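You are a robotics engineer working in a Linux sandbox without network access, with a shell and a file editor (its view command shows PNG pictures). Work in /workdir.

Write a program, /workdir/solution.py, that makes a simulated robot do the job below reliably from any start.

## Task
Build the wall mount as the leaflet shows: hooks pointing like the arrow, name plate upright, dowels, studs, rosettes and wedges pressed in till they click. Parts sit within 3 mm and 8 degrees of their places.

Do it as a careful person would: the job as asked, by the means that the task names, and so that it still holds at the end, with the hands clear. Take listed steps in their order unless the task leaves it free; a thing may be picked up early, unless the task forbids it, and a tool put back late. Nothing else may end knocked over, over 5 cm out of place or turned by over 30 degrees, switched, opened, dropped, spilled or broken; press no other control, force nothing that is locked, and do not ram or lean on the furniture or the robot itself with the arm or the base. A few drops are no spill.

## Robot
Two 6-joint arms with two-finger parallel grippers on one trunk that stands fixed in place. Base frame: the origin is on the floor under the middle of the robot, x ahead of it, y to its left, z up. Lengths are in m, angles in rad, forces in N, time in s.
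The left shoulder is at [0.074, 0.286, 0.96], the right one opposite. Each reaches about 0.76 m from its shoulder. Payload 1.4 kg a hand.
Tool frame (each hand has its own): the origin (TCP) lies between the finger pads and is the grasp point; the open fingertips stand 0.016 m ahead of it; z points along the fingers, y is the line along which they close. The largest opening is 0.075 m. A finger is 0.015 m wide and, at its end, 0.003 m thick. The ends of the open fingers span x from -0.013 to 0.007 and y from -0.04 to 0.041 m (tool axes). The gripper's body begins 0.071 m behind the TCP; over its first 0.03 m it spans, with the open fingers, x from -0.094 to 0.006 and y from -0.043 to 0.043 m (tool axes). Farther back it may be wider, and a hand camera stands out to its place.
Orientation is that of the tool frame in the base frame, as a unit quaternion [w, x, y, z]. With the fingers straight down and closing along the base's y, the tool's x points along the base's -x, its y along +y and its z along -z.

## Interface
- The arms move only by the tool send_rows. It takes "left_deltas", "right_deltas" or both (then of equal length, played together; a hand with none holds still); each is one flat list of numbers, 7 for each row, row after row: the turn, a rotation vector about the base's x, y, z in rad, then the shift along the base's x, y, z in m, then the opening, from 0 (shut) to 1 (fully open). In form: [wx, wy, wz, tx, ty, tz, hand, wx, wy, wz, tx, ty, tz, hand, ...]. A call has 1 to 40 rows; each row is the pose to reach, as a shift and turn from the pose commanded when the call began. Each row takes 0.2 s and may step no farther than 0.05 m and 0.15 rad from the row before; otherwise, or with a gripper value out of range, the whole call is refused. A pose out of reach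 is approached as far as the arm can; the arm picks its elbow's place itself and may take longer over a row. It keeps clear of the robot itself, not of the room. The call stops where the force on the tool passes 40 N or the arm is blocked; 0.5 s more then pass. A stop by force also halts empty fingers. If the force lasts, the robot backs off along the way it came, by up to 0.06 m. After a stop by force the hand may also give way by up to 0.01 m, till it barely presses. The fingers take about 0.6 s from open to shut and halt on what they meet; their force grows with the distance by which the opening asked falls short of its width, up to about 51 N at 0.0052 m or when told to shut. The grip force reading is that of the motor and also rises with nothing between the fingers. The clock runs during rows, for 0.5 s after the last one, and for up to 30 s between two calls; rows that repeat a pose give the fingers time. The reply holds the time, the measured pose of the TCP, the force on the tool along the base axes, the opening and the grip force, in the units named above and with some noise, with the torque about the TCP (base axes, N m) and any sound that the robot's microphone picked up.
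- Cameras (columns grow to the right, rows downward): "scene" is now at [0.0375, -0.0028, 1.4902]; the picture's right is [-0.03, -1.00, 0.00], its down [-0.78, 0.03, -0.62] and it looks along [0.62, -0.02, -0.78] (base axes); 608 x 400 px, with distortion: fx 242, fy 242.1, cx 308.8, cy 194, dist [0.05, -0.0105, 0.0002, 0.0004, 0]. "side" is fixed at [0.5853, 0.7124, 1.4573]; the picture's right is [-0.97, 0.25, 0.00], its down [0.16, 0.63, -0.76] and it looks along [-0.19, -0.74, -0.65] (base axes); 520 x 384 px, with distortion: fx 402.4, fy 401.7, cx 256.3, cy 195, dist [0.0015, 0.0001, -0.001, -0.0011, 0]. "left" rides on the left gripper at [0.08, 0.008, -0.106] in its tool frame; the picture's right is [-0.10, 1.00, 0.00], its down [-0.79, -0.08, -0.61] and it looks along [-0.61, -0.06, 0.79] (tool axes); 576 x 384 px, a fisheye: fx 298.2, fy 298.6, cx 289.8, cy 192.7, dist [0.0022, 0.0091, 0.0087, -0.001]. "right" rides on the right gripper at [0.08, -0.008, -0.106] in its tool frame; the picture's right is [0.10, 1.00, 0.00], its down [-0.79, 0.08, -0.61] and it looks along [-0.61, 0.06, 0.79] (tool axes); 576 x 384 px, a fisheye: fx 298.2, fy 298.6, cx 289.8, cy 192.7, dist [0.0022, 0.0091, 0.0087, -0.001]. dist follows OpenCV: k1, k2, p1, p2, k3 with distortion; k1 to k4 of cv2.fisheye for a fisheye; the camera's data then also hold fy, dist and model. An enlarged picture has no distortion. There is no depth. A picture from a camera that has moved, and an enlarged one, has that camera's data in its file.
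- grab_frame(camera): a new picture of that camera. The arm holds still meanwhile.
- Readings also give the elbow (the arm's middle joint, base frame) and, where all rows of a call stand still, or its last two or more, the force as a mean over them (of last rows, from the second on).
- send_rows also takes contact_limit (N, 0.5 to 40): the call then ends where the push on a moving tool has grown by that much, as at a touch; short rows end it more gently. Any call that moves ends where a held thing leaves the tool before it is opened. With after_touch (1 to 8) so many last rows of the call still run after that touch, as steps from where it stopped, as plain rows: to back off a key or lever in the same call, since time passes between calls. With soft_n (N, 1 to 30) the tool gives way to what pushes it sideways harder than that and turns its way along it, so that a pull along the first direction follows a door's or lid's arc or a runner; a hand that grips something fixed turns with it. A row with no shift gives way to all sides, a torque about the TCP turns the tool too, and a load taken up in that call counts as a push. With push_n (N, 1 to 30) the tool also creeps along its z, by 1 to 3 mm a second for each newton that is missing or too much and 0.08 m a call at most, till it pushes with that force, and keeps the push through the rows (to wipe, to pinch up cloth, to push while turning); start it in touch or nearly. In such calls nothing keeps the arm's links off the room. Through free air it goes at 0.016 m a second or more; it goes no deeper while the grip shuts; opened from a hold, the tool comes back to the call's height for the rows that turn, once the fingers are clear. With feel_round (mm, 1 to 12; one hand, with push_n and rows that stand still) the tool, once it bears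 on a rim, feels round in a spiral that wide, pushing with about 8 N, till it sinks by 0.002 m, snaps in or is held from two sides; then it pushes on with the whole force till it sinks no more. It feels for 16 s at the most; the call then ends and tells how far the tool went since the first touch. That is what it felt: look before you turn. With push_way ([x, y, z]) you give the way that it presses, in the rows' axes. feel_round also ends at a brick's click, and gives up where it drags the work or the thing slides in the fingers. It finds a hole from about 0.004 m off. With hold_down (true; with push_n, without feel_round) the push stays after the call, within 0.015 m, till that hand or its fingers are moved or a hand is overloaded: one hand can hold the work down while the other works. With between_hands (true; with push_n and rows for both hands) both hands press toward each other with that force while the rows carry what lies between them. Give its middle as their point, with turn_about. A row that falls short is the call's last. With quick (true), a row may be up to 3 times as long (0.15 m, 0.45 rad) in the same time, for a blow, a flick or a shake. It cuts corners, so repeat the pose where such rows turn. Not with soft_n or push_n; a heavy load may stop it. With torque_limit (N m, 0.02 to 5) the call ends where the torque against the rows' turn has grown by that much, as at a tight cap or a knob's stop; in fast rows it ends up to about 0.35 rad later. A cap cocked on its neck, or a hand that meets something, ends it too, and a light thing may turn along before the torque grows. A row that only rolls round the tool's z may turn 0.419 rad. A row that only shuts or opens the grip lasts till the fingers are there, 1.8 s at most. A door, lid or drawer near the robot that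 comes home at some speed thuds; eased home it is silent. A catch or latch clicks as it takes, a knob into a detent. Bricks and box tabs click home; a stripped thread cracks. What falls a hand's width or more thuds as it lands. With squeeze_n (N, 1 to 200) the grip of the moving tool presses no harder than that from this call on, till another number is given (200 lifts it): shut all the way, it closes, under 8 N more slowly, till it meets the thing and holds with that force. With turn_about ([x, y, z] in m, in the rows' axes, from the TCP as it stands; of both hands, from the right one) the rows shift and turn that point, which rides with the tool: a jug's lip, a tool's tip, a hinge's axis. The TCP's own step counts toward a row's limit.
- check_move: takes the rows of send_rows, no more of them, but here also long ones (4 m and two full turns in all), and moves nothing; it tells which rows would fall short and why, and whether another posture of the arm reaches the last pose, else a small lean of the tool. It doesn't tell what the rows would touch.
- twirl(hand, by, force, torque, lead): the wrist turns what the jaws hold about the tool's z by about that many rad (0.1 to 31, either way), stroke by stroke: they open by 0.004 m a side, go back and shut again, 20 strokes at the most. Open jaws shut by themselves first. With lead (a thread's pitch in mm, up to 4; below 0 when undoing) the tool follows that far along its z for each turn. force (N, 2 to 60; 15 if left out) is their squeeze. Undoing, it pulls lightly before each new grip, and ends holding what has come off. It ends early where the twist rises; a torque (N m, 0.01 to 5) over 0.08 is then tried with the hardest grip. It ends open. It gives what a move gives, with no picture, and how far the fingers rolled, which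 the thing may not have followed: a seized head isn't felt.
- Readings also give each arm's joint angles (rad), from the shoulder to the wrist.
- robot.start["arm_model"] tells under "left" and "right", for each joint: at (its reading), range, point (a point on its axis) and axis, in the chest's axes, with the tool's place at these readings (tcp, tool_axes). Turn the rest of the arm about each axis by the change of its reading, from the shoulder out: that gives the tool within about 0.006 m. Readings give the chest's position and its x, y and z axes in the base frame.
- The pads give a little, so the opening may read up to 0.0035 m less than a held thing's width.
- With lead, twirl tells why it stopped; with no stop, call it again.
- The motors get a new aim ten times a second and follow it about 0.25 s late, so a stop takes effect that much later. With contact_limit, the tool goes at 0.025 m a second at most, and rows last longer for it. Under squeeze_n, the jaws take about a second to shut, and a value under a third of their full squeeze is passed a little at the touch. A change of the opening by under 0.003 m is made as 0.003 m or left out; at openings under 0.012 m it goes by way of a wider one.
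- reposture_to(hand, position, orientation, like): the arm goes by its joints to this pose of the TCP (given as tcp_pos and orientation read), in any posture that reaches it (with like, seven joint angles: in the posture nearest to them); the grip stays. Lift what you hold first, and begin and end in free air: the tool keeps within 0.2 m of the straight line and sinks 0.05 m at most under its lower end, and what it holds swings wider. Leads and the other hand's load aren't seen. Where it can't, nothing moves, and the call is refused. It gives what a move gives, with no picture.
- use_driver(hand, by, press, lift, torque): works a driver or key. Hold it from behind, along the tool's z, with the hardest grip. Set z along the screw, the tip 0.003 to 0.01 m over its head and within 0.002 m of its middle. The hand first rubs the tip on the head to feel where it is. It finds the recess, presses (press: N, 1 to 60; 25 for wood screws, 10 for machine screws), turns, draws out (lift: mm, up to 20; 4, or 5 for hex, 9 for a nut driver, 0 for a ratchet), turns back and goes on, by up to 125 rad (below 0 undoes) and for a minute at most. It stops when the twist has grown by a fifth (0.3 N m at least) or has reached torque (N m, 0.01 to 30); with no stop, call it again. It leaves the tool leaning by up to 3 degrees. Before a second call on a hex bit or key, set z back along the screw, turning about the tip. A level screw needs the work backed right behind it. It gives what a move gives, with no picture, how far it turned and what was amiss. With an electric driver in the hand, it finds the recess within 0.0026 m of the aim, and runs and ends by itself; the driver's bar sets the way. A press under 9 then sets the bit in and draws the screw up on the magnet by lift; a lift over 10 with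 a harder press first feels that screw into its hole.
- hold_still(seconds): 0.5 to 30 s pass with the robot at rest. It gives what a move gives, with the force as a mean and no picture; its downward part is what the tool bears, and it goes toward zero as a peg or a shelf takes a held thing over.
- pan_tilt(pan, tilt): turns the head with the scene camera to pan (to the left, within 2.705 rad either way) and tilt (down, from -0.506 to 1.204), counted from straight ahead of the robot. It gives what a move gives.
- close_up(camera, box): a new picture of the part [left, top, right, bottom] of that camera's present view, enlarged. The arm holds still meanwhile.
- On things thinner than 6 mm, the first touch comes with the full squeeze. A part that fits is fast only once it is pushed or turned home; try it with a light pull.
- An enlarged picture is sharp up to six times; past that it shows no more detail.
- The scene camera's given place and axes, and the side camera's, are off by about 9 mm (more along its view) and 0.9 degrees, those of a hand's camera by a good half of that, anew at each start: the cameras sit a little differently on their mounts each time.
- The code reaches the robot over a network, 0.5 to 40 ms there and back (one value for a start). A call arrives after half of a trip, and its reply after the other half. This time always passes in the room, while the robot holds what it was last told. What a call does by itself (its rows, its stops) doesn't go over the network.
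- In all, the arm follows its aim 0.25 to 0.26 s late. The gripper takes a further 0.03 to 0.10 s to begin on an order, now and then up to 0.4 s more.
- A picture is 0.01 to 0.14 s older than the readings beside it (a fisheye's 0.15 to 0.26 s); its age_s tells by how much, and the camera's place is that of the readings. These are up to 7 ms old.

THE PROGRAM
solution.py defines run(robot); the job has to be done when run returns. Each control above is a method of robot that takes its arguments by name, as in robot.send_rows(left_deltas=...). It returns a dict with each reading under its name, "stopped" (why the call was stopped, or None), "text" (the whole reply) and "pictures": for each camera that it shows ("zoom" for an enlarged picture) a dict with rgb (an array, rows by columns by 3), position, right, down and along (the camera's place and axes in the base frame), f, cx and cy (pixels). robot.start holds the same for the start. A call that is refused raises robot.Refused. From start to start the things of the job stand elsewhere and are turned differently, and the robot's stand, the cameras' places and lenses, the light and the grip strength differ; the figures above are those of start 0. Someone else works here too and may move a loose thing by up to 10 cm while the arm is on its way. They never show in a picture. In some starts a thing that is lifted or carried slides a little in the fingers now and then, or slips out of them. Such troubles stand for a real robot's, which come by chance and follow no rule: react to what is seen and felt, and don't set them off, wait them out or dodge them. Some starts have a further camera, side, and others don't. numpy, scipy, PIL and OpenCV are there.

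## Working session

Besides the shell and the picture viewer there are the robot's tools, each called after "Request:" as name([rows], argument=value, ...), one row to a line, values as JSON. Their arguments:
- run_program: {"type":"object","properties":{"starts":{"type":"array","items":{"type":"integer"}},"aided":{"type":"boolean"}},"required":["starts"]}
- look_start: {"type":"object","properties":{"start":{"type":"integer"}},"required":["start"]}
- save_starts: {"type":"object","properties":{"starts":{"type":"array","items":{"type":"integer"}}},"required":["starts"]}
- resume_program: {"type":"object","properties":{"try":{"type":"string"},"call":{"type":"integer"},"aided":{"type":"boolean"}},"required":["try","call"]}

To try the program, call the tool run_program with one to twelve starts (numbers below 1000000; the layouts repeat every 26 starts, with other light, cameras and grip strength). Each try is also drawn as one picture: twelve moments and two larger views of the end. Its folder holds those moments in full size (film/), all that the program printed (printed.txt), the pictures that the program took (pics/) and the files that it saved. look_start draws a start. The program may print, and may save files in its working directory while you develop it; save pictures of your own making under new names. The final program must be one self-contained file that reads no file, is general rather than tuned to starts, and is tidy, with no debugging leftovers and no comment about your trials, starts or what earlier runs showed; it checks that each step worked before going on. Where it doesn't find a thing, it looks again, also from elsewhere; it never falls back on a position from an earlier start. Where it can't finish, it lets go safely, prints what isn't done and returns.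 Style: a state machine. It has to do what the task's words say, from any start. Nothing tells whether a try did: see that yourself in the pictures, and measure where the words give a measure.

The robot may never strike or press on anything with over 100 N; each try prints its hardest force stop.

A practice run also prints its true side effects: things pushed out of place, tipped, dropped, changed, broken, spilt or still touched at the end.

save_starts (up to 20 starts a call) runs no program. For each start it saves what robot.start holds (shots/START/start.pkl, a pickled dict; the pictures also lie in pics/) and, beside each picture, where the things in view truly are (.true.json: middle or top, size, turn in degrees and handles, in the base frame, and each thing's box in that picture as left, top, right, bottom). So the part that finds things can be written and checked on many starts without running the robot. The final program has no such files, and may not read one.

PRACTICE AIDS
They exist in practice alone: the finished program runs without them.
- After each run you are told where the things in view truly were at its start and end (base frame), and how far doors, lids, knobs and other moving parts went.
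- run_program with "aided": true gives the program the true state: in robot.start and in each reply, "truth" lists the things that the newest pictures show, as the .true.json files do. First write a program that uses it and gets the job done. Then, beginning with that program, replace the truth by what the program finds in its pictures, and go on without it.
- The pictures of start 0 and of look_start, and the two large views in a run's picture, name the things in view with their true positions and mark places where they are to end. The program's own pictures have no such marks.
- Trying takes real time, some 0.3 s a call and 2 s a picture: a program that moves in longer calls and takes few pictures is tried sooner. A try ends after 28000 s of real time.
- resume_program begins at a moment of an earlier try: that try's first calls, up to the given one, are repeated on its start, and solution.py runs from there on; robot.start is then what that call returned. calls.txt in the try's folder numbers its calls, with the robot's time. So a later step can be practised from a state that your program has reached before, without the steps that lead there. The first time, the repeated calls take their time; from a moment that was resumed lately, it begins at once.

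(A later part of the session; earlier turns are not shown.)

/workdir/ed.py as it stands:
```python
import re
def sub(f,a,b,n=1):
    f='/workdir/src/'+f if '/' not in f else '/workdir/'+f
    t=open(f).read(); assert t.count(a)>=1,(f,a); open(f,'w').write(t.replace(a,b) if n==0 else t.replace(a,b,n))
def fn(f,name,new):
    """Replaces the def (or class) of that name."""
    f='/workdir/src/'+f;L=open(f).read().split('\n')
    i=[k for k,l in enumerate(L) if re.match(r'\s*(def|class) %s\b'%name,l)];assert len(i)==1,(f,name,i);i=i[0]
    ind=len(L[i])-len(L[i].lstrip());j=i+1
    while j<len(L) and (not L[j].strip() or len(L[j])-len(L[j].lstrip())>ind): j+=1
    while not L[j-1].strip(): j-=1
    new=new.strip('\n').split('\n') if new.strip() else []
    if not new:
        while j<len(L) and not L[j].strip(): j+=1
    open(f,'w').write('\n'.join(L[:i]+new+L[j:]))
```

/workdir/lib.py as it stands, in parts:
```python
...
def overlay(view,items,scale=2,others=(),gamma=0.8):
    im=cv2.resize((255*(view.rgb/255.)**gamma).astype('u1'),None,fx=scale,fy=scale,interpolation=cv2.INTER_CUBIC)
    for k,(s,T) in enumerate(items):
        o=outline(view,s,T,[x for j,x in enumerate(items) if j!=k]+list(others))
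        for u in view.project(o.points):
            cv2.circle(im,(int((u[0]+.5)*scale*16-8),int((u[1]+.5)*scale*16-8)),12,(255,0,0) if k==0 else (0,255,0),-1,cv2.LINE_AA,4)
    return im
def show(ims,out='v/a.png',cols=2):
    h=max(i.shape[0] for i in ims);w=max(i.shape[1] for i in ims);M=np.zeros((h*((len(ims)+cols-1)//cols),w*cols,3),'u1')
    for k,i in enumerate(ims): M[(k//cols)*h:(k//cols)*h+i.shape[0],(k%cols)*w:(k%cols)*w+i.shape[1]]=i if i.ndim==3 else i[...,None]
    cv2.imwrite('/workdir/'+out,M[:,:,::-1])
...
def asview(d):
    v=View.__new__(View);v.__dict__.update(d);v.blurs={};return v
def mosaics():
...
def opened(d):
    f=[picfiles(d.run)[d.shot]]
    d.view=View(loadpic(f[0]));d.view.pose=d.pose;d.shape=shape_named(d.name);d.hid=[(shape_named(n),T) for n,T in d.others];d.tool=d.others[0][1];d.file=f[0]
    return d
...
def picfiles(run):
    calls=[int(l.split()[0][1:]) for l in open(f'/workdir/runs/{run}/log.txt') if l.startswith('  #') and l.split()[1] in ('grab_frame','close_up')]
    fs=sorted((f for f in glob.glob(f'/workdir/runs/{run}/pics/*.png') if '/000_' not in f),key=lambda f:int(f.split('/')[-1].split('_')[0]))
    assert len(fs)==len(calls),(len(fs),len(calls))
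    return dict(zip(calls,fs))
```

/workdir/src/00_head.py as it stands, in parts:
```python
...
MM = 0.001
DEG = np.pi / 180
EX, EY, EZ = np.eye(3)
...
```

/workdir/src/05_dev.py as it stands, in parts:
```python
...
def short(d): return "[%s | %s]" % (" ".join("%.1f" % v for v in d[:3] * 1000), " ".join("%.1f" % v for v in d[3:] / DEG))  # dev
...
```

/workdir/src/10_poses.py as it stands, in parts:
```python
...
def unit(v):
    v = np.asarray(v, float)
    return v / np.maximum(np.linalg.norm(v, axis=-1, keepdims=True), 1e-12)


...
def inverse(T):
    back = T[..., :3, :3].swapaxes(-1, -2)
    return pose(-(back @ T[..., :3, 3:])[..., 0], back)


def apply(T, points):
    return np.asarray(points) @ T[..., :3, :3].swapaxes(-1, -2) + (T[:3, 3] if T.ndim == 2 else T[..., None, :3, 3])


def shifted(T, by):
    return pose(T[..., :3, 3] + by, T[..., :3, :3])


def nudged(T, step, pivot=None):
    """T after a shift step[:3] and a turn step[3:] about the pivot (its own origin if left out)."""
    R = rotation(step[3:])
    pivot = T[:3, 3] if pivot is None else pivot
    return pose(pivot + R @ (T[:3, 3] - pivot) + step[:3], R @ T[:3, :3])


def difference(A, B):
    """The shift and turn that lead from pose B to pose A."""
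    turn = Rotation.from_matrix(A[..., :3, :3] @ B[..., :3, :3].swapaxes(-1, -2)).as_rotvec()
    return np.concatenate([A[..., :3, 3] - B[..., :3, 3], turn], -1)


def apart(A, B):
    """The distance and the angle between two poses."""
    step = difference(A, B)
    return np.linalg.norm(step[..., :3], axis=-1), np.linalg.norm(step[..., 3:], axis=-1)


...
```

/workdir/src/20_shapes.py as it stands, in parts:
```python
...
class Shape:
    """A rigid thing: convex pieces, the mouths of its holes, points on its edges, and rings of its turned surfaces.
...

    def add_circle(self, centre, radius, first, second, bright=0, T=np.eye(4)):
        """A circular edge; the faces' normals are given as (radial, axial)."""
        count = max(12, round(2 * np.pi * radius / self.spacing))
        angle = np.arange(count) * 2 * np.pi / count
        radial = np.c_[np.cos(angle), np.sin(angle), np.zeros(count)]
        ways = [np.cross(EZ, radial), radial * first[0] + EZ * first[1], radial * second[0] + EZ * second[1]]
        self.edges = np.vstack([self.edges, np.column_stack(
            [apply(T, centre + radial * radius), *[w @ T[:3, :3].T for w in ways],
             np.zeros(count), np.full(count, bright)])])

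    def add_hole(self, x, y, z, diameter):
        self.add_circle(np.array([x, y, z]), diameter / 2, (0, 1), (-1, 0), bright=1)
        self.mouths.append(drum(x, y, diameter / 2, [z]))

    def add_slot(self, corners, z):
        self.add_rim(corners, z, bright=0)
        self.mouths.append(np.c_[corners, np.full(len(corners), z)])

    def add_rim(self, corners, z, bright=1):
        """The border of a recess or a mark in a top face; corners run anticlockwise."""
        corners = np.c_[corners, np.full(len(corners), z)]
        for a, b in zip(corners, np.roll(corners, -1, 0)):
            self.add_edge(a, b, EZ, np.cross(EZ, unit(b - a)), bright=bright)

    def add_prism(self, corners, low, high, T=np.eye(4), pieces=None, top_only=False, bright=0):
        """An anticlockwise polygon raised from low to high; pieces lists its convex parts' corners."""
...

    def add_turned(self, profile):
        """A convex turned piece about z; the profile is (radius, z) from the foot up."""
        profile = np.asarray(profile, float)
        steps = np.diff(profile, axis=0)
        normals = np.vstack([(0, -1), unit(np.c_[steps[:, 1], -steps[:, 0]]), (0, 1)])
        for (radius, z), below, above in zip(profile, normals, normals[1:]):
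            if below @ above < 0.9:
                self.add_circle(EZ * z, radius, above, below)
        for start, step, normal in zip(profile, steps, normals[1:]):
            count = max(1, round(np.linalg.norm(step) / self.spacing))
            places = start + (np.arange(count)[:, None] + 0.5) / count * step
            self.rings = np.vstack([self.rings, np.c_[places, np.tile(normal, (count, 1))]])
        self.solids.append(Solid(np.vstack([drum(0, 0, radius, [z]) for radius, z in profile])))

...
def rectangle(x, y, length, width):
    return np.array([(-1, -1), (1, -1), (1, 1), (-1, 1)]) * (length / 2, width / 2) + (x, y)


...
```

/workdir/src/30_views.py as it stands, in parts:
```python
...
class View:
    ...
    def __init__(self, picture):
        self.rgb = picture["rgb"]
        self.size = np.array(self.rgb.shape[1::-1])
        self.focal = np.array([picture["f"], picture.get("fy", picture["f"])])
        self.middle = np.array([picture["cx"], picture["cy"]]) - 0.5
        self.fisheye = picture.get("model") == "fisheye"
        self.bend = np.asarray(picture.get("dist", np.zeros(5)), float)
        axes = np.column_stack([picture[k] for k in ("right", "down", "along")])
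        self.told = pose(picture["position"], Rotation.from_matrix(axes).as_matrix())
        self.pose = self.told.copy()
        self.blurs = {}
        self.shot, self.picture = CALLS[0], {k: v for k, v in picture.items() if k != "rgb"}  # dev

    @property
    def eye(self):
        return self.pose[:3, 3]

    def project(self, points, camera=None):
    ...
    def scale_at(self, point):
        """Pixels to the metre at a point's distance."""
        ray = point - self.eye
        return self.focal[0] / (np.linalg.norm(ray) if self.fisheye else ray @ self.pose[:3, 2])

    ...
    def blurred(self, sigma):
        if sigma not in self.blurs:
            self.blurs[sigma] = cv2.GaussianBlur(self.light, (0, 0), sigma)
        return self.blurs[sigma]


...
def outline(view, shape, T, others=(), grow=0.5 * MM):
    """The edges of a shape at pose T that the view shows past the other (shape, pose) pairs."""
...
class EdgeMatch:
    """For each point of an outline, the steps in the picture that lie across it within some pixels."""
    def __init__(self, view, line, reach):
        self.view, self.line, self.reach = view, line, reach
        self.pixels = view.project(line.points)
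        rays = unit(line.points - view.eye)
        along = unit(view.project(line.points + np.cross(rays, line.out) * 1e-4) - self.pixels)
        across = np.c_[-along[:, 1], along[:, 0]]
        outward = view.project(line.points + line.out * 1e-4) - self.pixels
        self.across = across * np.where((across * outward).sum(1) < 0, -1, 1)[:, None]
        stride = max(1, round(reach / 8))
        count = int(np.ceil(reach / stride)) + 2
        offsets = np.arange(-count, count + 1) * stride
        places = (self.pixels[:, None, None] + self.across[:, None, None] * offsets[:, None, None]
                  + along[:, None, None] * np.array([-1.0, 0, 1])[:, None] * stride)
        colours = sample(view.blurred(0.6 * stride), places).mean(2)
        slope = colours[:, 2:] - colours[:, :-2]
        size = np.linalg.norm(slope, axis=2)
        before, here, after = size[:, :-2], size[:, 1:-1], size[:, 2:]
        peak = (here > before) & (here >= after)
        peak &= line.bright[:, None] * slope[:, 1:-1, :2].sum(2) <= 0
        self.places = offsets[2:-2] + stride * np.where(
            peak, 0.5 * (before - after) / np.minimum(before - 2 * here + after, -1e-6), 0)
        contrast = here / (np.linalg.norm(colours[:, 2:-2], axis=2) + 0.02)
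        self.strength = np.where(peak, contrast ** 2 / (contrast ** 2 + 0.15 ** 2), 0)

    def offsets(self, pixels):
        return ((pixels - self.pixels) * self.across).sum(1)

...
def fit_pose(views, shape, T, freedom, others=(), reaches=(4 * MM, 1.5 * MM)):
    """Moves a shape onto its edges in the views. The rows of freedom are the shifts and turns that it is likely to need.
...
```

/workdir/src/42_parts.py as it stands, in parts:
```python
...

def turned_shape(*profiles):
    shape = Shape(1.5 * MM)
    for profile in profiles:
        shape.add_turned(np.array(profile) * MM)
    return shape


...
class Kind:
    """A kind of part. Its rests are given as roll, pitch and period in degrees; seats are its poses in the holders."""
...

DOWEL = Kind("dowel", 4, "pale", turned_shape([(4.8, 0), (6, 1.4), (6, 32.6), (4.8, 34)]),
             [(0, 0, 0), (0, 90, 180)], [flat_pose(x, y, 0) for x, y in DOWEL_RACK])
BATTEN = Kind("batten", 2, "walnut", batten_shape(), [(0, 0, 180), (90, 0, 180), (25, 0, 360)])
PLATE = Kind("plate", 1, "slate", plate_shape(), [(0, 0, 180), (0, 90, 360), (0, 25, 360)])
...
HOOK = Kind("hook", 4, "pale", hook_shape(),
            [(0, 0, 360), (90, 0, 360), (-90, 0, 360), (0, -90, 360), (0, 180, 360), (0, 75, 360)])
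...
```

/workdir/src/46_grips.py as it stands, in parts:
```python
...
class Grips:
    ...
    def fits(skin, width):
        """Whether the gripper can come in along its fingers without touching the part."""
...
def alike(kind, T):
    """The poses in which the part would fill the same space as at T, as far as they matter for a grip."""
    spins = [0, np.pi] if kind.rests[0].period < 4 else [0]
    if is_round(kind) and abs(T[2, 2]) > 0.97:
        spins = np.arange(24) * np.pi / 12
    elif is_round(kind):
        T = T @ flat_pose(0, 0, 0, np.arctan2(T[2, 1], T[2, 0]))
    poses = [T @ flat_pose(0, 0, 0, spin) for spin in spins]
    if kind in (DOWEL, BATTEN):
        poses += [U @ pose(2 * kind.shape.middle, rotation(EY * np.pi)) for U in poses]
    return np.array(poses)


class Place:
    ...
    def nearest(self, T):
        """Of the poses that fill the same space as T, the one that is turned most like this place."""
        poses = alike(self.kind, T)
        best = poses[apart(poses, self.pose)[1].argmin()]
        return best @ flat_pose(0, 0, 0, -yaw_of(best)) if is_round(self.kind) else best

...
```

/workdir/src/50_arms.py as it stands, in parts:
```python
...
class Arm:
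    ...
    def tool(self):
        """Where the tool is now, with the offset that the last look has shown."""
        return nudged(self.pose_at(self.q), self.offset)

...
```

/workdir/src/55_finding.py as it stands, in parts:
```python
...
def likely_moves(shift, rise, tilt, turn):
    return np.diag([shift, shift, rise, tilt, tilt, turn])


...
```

View /workdir/v/a.png

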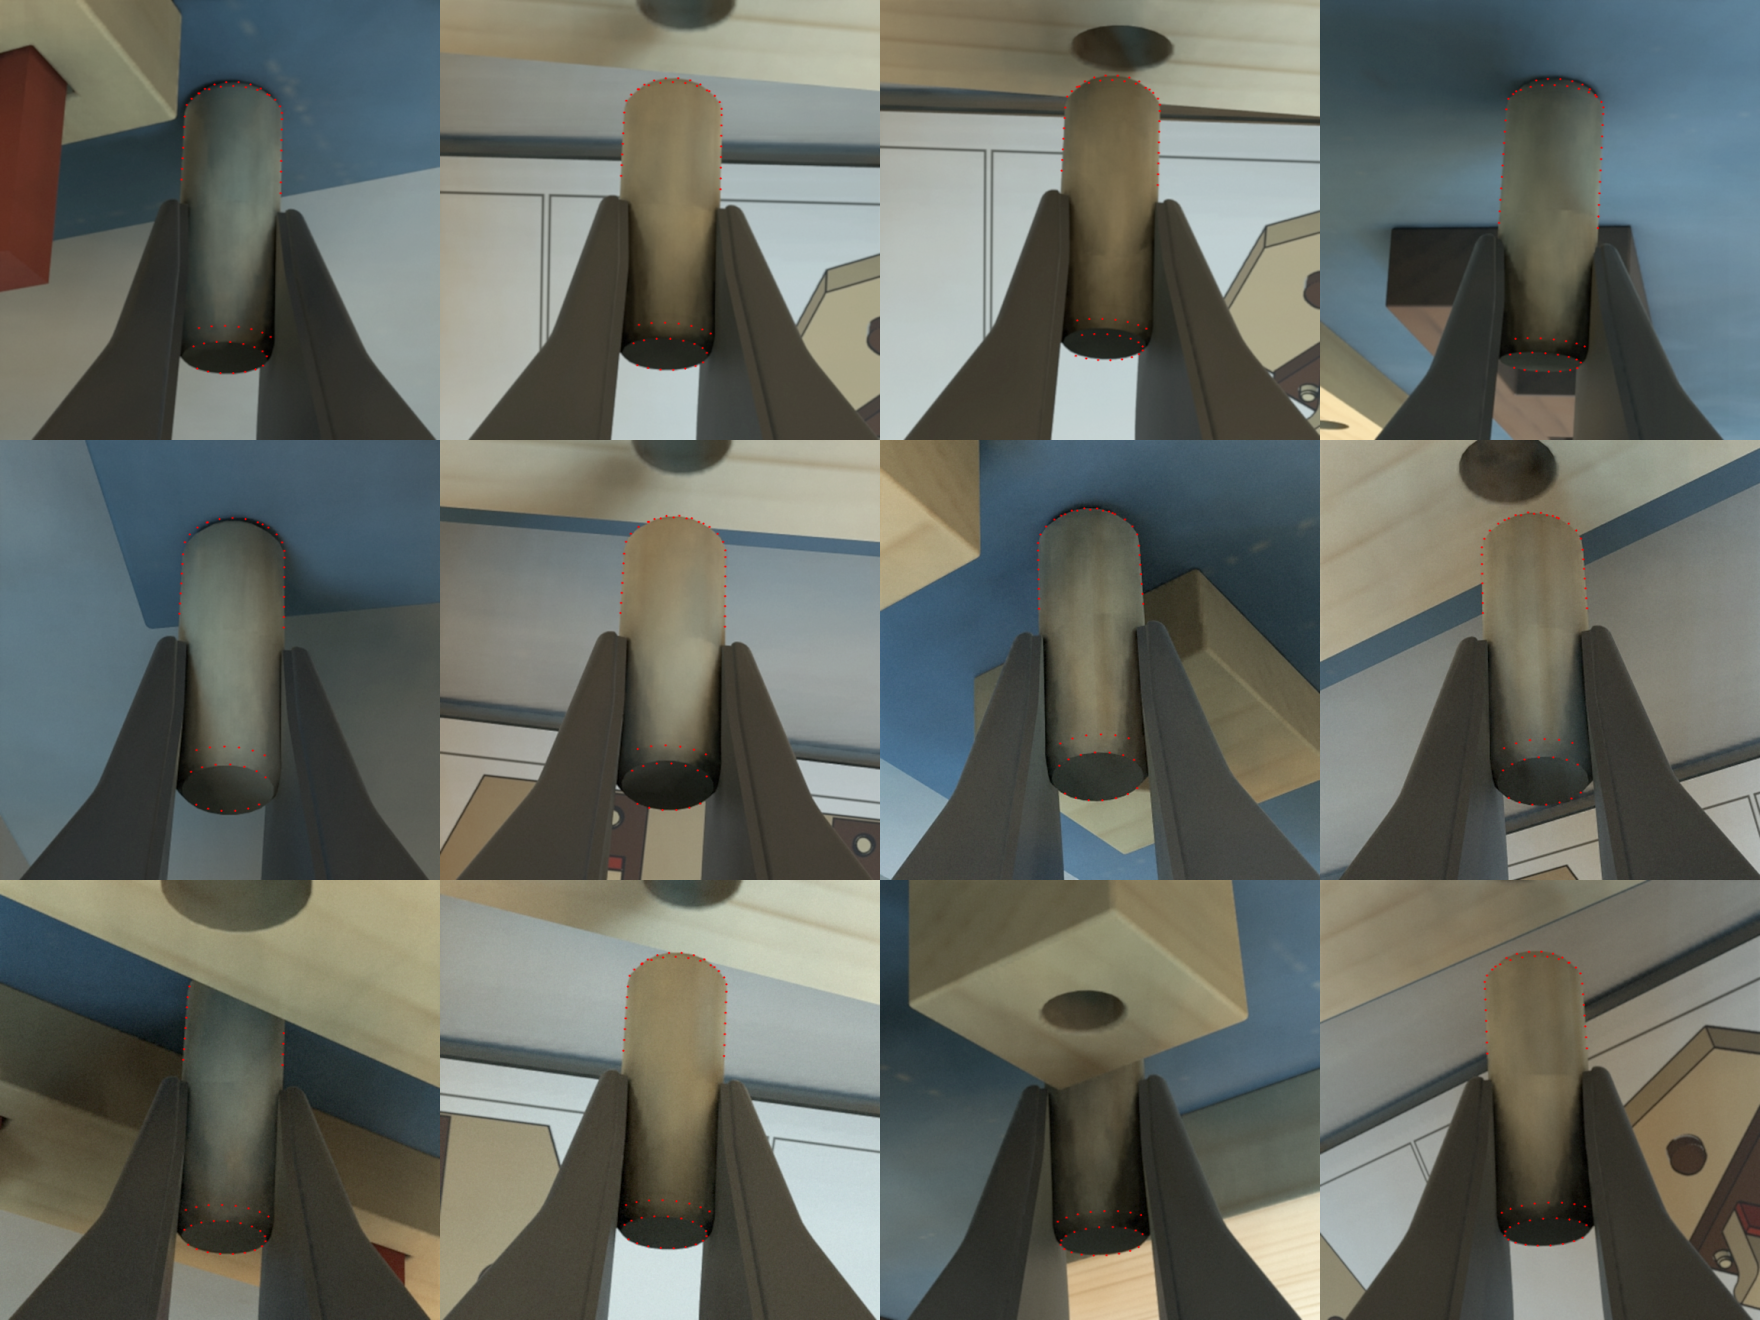

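```bash
cd /workdir; python3 - <<'EOF'
import sys; sys.path.insert(0,'/workdir')
from ed import *
sub('42_parts.py','''DOWEL = Kind("dowel", 4, "pale", turned_shape([(4.8, 0), (6, 1.4), (6, 32.6), (4.8, 34)]),''',
'''DOWEL = Kind("dowel", 4, "pale",
             turned_shape([(4.8, 0), (5.6, 0.55), (6, 1.5), (6, 32.5), (5.6, 33.45), (4.8, 34)], rounded=True),''')
fn('42_parts.py','turned_shape','''
def turned_shape(*profiles, rounded=False):
    shape = Shape(1.5 * MM)
    for profile in profiles:
        shape.add_turned(np.array(profile) * MM, rounded)
    return shape
''')
sub('20_shapes.py','''    def add_turned(self, profile):
        """A convex turned piece about z; the profile is (radius, z) from the foot up."""''','''    def add_turned(self, profile, rounded=False):
        """A convex turned piece about z, by (radius, z) from the foot up. If rounded, only its ends have creases."""''')
sub('20_shapes.py','''            if below @ above < 0.9:
                self.add_circle(EZ * z, radius, above, below)''','''            self.add_circle(EZ * z, radius, above, below, smooth=rounded and profile[0, 1] < z < profile[-1, 1])''')
sub('20_shapes.py',"def add_circle(self, centre, radius, first, second, bright=0, T=np.eye(4)):","def add_circle(self, centre, radius, first, second, smooth=False, bright=0):")
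sub('20_shapes.py','''            [apply(T, centre + radial * radius), *[w @ T[:3, :3].T for w in ways],
             np.zeros(count), np.full(count, bright)])])''','''            [centre + radial * radius, *ways, np.full(count, smooth), np.full(count, bright)])])''')
sub('30_views.py','''        self.blurs = {}
''','''        self.blurs = {}
        self.faint = 0.15
''')
sub('30_views.py',"contrast ** 2 / (contrast ** 2 + 0.15 ** 2)","contrast ** 2 / (contrast ** 2 + view.faint ** 2)")
sub('./lib.py',"v.blurs={};return v","v.blurs={};v.faint=.15;return v")
sub('46_grips.py',"spins = [0, np.pi] if kind.rests[0].period < 4 else [0]","spins = [0] if kind in (PLATE, HOOK) else [0, np.pi]")
EOF
cat > exp/s3.py <<'EOF'
from lib import *
for run in ['012_start15','012_start19','012_start11']:
  for kind in ('dowel','stud','plate'):
    F=[d for d in fits(run,'held',kind) if 'zoom' in picfiles(run)[d.shot] and abs(d.T[2,2])>.99][:6];out=[]
    for d in F:
        opened(d);r=[]
        for faint in (.15,.07,.04):
            d.view.faint=faint
            T,w=fit_pose([d.view],d.shape,d.T,likely_moves(1.5*MM,1.5*MM,2*DEG,1*DEG),d.hid,(2*MM,.8*MM,.3*MM))
            far=[fit_pose([d.view],d.shape,shifted(T,s*MM),likely_moves(1.5*MM,1.5*MM,2*DEG,1*DEG),d.hid,(2*MM,.8*MM,.3*MM)) for s in (EZ*5,-EZ*5,EZ*8,-EZ*8,d.tool[:3,1]*5)]
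            r.append('%.2f/%.2f'%(w.mean(),max([x.mean() for U,x in far if apart(U,T)[0]>2*MM],default=0)))
        g=d.view.blurred(.6);c=np.linalg.norm(g[2:]-g[:-2],axis=2)/(np.linalg.norm(g[1:-1],axis=2)+.02)
        print(run[4:],kind,d.call,'noise %.3f'%np.median(c),len(w),*r,short(difference(T,d.T)))
EOF
./py exp/s3.py
```

```text
start15 dowel 57 noise 0.023 46 0.68/0.51 0.73/0.59 0.75/0.59 [-0.1 -0.0 1.0 | -1.8 0.8 -0.0]
start15 dowel 60 noise 0.019 45 0.67/0.27 0.78/0.37 0.81/0.49 [0.0 -0.0 0.6 | -0.0 -2.0 -0.0]
start15 dowel 91 noise 0.037 46 0.69/0.44 0.72/0.53 0.73/0.61 [-0.1 -0.3 0.1 | -0.6 0.1 -0.0]
start15 dowel 94 noise 0.031 46 0.52/0.38 0.60/0.38 0.63/0.44 [0.2 -0.1 0.2 | -0.4 -0.7 0.0]
start15 dowel 121 noise 0.025 40 0.59/0.29 0.67/0.35 0.72/0.41 [-0.2 0.0 0.5 | 0.3 -0.3 -0.0]
start15 dowel 124 noise 0.023 40 0.57/0.19 0.65/0.31 0.68/0.39 [-0.1 -0.0 0.2 | 0.1 -0.1 0.0]
start15 stud 276 noise 0.040 60 0.62/0.27 0.68/0.39 0.62/0.47 [-1.6 -0.1 0.5 | 1.1 2.3 0.0]
start15 stud 279 noise 0.032 71 0.72/0.24 0.51/0.29 0.49/0.37 [-1.5 0.7 0.7 | 1.6 0.8 0.0]
start15 stud 308 noise 0.043 48 0.80/0.26 0.85/0.40 0.65/0.47 [-2.5 -0.0 -0.2 | 0.4 4.9 0.0]
start15 stud 311 noise 0.033 70 0.57/0.27 0.61/0.34 0.57/0.38 [-1.7 0.5 0.9 | 1.3 0.3 -0.0]
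start15 stud 314 noise 0.030 70 0.55/0.24 0.57/0.29 0.58/0.39 [-1.6 0.3 0.9 | 0.4 0.0 -0.0]
start15 stud 351 noise 0.028 43 0.71/0.24 0.76/0.28 0.78/0.49 [0.2 -1.0 1.0 | -1.5 -0.7 -0.0]
start15 plate 250 noise 0.026 186 0.53/0.30 0.51/0.50 0.50/0.35 [0.8 0.2 -0.9 | -0.4 -0.6 -0.2]
start15 plate 253 noise 0.023 206 0.52/0.29 0.54/0.32 0.54/0.35 [-0.1 0.5 -0.5 | 0.3 0.1 0.1]
start19 dowel 57 noise 0.045 32 0.73/0.43 0.78/0.52 0.80/0.58 [-0.3 0.5 0.2 | 0.2 0.1 -0.0]
start19 dowel 60 noise 0.027 47 0.66/0.27 0.74/0.37 0.76/0.39 [-0.5 -0.1 0.5 | 0.3 -0.6 0.0]
start19 dowel 89 noise 0.026 18 0.65/0.23 0.77/0.25 0.83/0.36 [-0.0 0.0 0.0 | -0.0 0.0 -0.0]
start19 dowel 92 noise 0.026 48 0.54/0.18 0.67/0.28 0.72/0.40 [-0.2 0.2 0.2 | -0.2 -0.3 -0.0]
start19 dowel 121 noise 0.043 45 0.62/0.36 0.69/0.50 0.72/0.56 [0.1 0.0 -0.1 | 0.0 0.0 0.0]
start19 dowel 124 noise 0.036 45 0.60/0.23 0.68/0.35 0.72/0.46 [-0.0 0.0 0.0 | 0.0 0.1 0.0]
start19 stud 275 noise 0.030 59 0.56/0.25 0.53/0.35 0.60/0.44 [-1.0 -0.7 0.3 | -0.2 1.6 0.0]
start19 stud 278 noise 0.026 73 0.45/0.23 0.54/0.32 0.59/0.38 [-0.7 0.6 0.3 | 0.5 0.5 0.0]
start19 stud 281 noise 0.024 72 0.51/0.23 0.49/0.28 0.52/0.37 [-0.3 0.0 -0.1 | 0.0 0.3 0.0]
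start19 stud 313 noise 0.033 43 0.43/0.26 0.50/0.36 0.55/0.43 [-1.1 -0.5 0.1 | -1.2 1.3 0.0]
start19 stud 316 noise 0.030 68 0.20/0.19 0.28/0.27 0.35/0.36 [0.5 -0.2 -0.6 | 0.8 -0.6 -0.0]
start19 stud 319 noise 0.026 75 0.51/0.19 0.57/0.29 0.59/0.36 [-1.5 -0.1 1.4 | -1.3 -3.2 0.0]
start19 plate 249 noise 0.028 203 0.44/0.43 0.48/0.45 0.49/0.45 [-0.0 -0.0 -0.1 | -0.1 0.2 -0.0]
start19 plate 252 noise 0.021 204 0.49/0.39 0.51/0.39 0.51/0.45 [-0.1 0.1 -0.5 | 0.1 0.5 0.0]
start11 dowel 55 noise 0.017 45 0.65/0.49 0.73/0.51 0.76/0.60 [0.2 -0.1 0.2 | -0.2 -0.9 -0.0]
start11 dowel 58 noise 0.013 44 0.64/0.29 0.73/0.34 0.76/0.37 [-0.0 0.0 0.2 | 0.2 -0.8 0.0]
start11 dowel 65 noise 0.013 46 0.67/0.36 0.73/0.43 0.76/0.48 [0.0 -0.0 0.4 | -0.0 -3.7 -0.0]
start11 dowel 92 noise 0.018 47 0.63/0.45 0.74/0.58 0.77/0.63 [0.3 -0.0 -0.0 | 0.2 -0.3 -0.0]
start11 dowel 95 noise 0.010 52 0.76/0.35 0.84/0.40 0.86/0.43 [0.1 0.1 0.0 | 0.4 -0.2 0.0]
start11 dowel 128 noise 0.019 47 0.69/0.42 0.78/0.50 0.81/0.57 [0.2 -0.5 -0.0 | -0.7 -0.3 0.0]
```

```bash
cd /workdir; cat > exp/s4.py <<'EOF'
from lib import *
ims=[]
for run,call in (('012_start15',250),('012_start19',252)):
    d=opened([d for d in fits(run,'held','plate') if d.call==call][0]);d.view.faint=.07
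    T,w=fit_pose([d.view],d.shape,d.T,likely_moves(1*MM,1*MM,1*DEG,1*DEG),d.hid,(1*MM,.5*MM,.3*MM));print(d.view.size,d.view.focal,w.mean(),short(difference(T,d.T)))
    ims.append(overlay(d.view,[(d.shape,T)],2.6,d.hid,.55))
show(ims,cols=1)
EOF
./py exp/s4.py
```

```text
[576 576] [725.1 725.1] 0.5583870682701412 [0.1 -0.0 -0.1 | -0.2 -0.1 -0.0]
[576 576] [566.7 566.7] 0.5199399636887536 [-0.0 0.1 -0.5 | -0.0 0.2 0.0]
```

View /workdir/v/a.png

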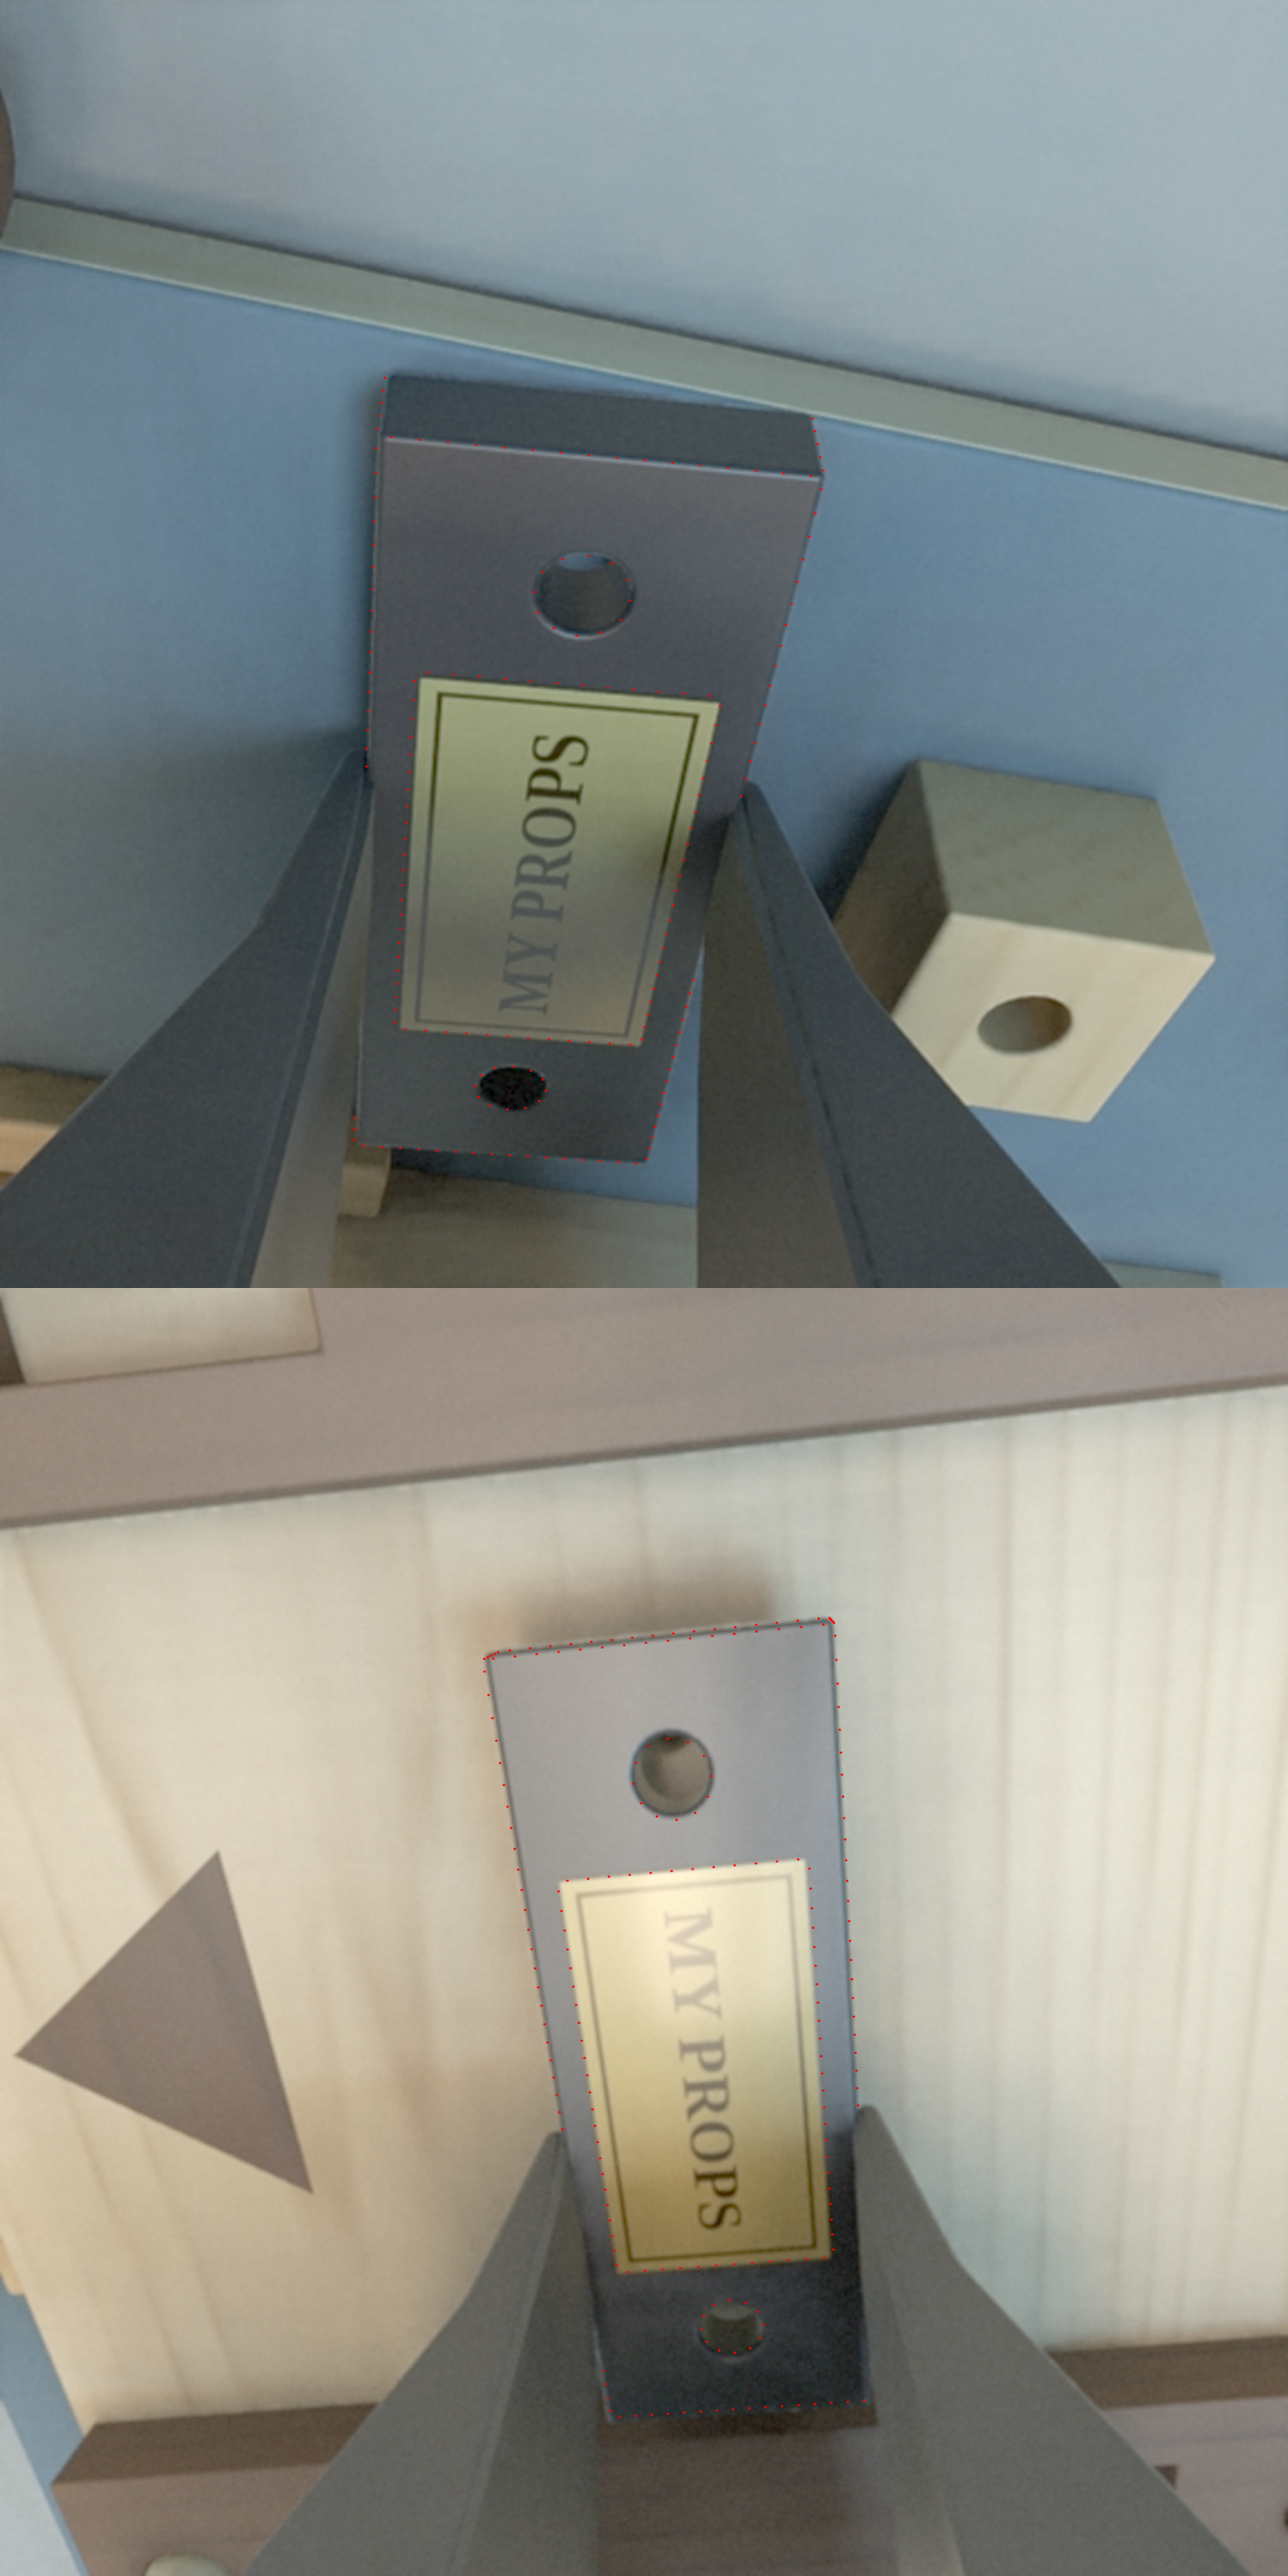

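```bash
cd /workdir; cat > exp/prismfit.py <<'EOF'
from lib import *
def prism_fit(ds,make,p0,names=None,reaches=(1.5,1,.6,.5,.4,.4)):
    p0=np.array(p0,float);p=p0.copy();Ts=[d.T0 for d in ds]
    for reach in reaches:
        sh=make(p);dE=[]
        for f in range(len(p)):
            e=np.zeros(len(p));e[f]=1e-3;E=make(p+e).edges
            if E.shape!=sh.edges.shape: e=-e;E=make(p+e).edges
            dE.append((E[:,:3]-sh.edges[:,:3])/e[f])
        tree=cKDTree(sh.edges[:,:3]);rows=[];rhs=[];n=len(ds)*6+len(p)
        for k,d in enumerate(ds):
            d.view.faint=.07
            line=outline(d.view,sh,Ts[k],d.hid);s=d.view.scale_at(apply(Ts[k],sh.middle));m=EdgeMatch(d.view,line,max(2,reach*MM*s))
            aim,w=m.nearest(np.zeros(len(m.pixels)),.6);loc=apply(inverse(Ts[k]),line.points);j=tree.query(loc)[1];J=np.zeros((len(j),n))
            for c in range(6):
                e=np.zeros(6);e[c]=1e-5;J[:,k*6+c]=m.offsets(d.view.project(apply(nudged(Ts[k],e,apply(Ts[k],sh.middle)),loc)))/1e-5
            for f in range(len(p)): J[:,len(ds)*6+f]=m.offsets(d.view.project(apply(Ts[k],loc+dE[f][j]*.01)))/.01
            sw=np.sqrt(w)/max(.5,.15*MM*s);rows.append(J*sw[:,None]);rhs.append(aim*sw)
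            ray=unit(apply(Ts[k],sh.middle)-d.view.eye);R=np.zeros((7,n));R[0,k*6:k*6+3]=ray/(d.sd*MM);R[1:,k*6:k*6+6]=np.diag([100]*3+[5]*3)
            rows.append(R);rhs.append(np.r_[-(apply(Ts[k],sh.middle)-apply(d.T0,sh.middle))@ray/(d.sd*MM),np.zeros(6)])
            d.w=w.mean();d.rms=np.sqrt((w*aim**2).sum()/w.sum())/s/MM
        R=np.zeros((len(p),n));R[:,len(ds)*6:]=np.eye(len(p))*.7;rows.append(R);rhs.append((p0-p)*.7)
        A=np.vstack(rows);x=np.linalg.lstsq(A,np.concatenate(rhs),rcond=None)[0]
        Ts=[nudged(T,x[k*6:k*6+6],apply(T,sh.middle)) for k,T in enumerate(Ts)];p=p+x[len(ds)*6:]
    print(p.round(2),np.sqrt(np.diag(np.linalg.inv(A.T@A)))[len(ds)*6:].round(2),sep='\n')
    for d,T in zip(ds,Ts):
        d.T1=T;ray=unit(apply(T,sh.middle)-d.view.eye);print(d.run,d.call,d.sd,'depth %.2f'%((apply(T,sh.middle)-apply(d.T0,sh.middle))@ray*1000),short(difference(T,d.T0)),'%.2f %.2f'%(d.w,d.rms))
    return sh
def plate(p):
    shape = Shape(2 * MM);p=p*MM
    shape.add_prism(rectangle(0, 0, p[0], p[1]), 0, p[2]);shape.add_rim(rectangle(0, 0, p[3], p[4]), p[2]+p[7], bright=-1)
    for y in (-1,1): shape.add_hole(0, y*p[5], p[2], p[6])
    return shape
def batten(p):
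    shape = Shape(3 * MM);p=p*MM
    shape.add_prism(rectangle(0, 0, p[0], p[1]), 0, p[2])
    for side in (-1, 1):
        shape.add_hole(side * p[3], 0, p[2], p[4]);shape.add_slot(rectangle(side * p[5], 0, p[6], p[7]), p[2])
    return shape
if __name__=='__main__':
  for name,make,p0 in (('plate',plate,[32,86,9,24.8,45,31,7.4,0]),('batten',batten,[186,40,14,79,13.4,41,32.8,20.3])):
    ds=[]
    for run in ['012_start15','012_start19','012_start11']:
        F=fits(run,kind=name)
        for d in [d for d in F if d.tag=='held' and (name=='batten' or 'zoom' in picfiles(run)[d.shot])][:3]+[d for d in F if d.tag=='refit'][:4]:
            opened(d);d.T0=d.T;d.sd=3 if d.tag=='held' else .4;ds.append(d)
    prism_fit(ds,make,p0)
EOF
./py exp/prismfit.py | grep -v "^012.* 0.[6-9][0-9] 0.[01]"
```

```text
[32.18 86.19  8.89 24.26 44.5  31.24  7.77  0.41]
[0.04 0.1  0.08 0.03 0.06 0.05 0.04 0.03]
012_start19 242 0.4 depth -0.75 [0.2 0.3 0.7 | 0.6 -0.0 -0.1] 0.79 0.23
[184.96  39.88  14.21  78.75  13.65  40.91  32.53  20.39]
[0.21 0.04 0.17 0.09 0.03 0.05 0.05 0.03]
012_start15 181 0.4 depth 0.43 [0.1 0.1 -0.5 | 0.6 -0.5 0.0] 0.87 0.20
```

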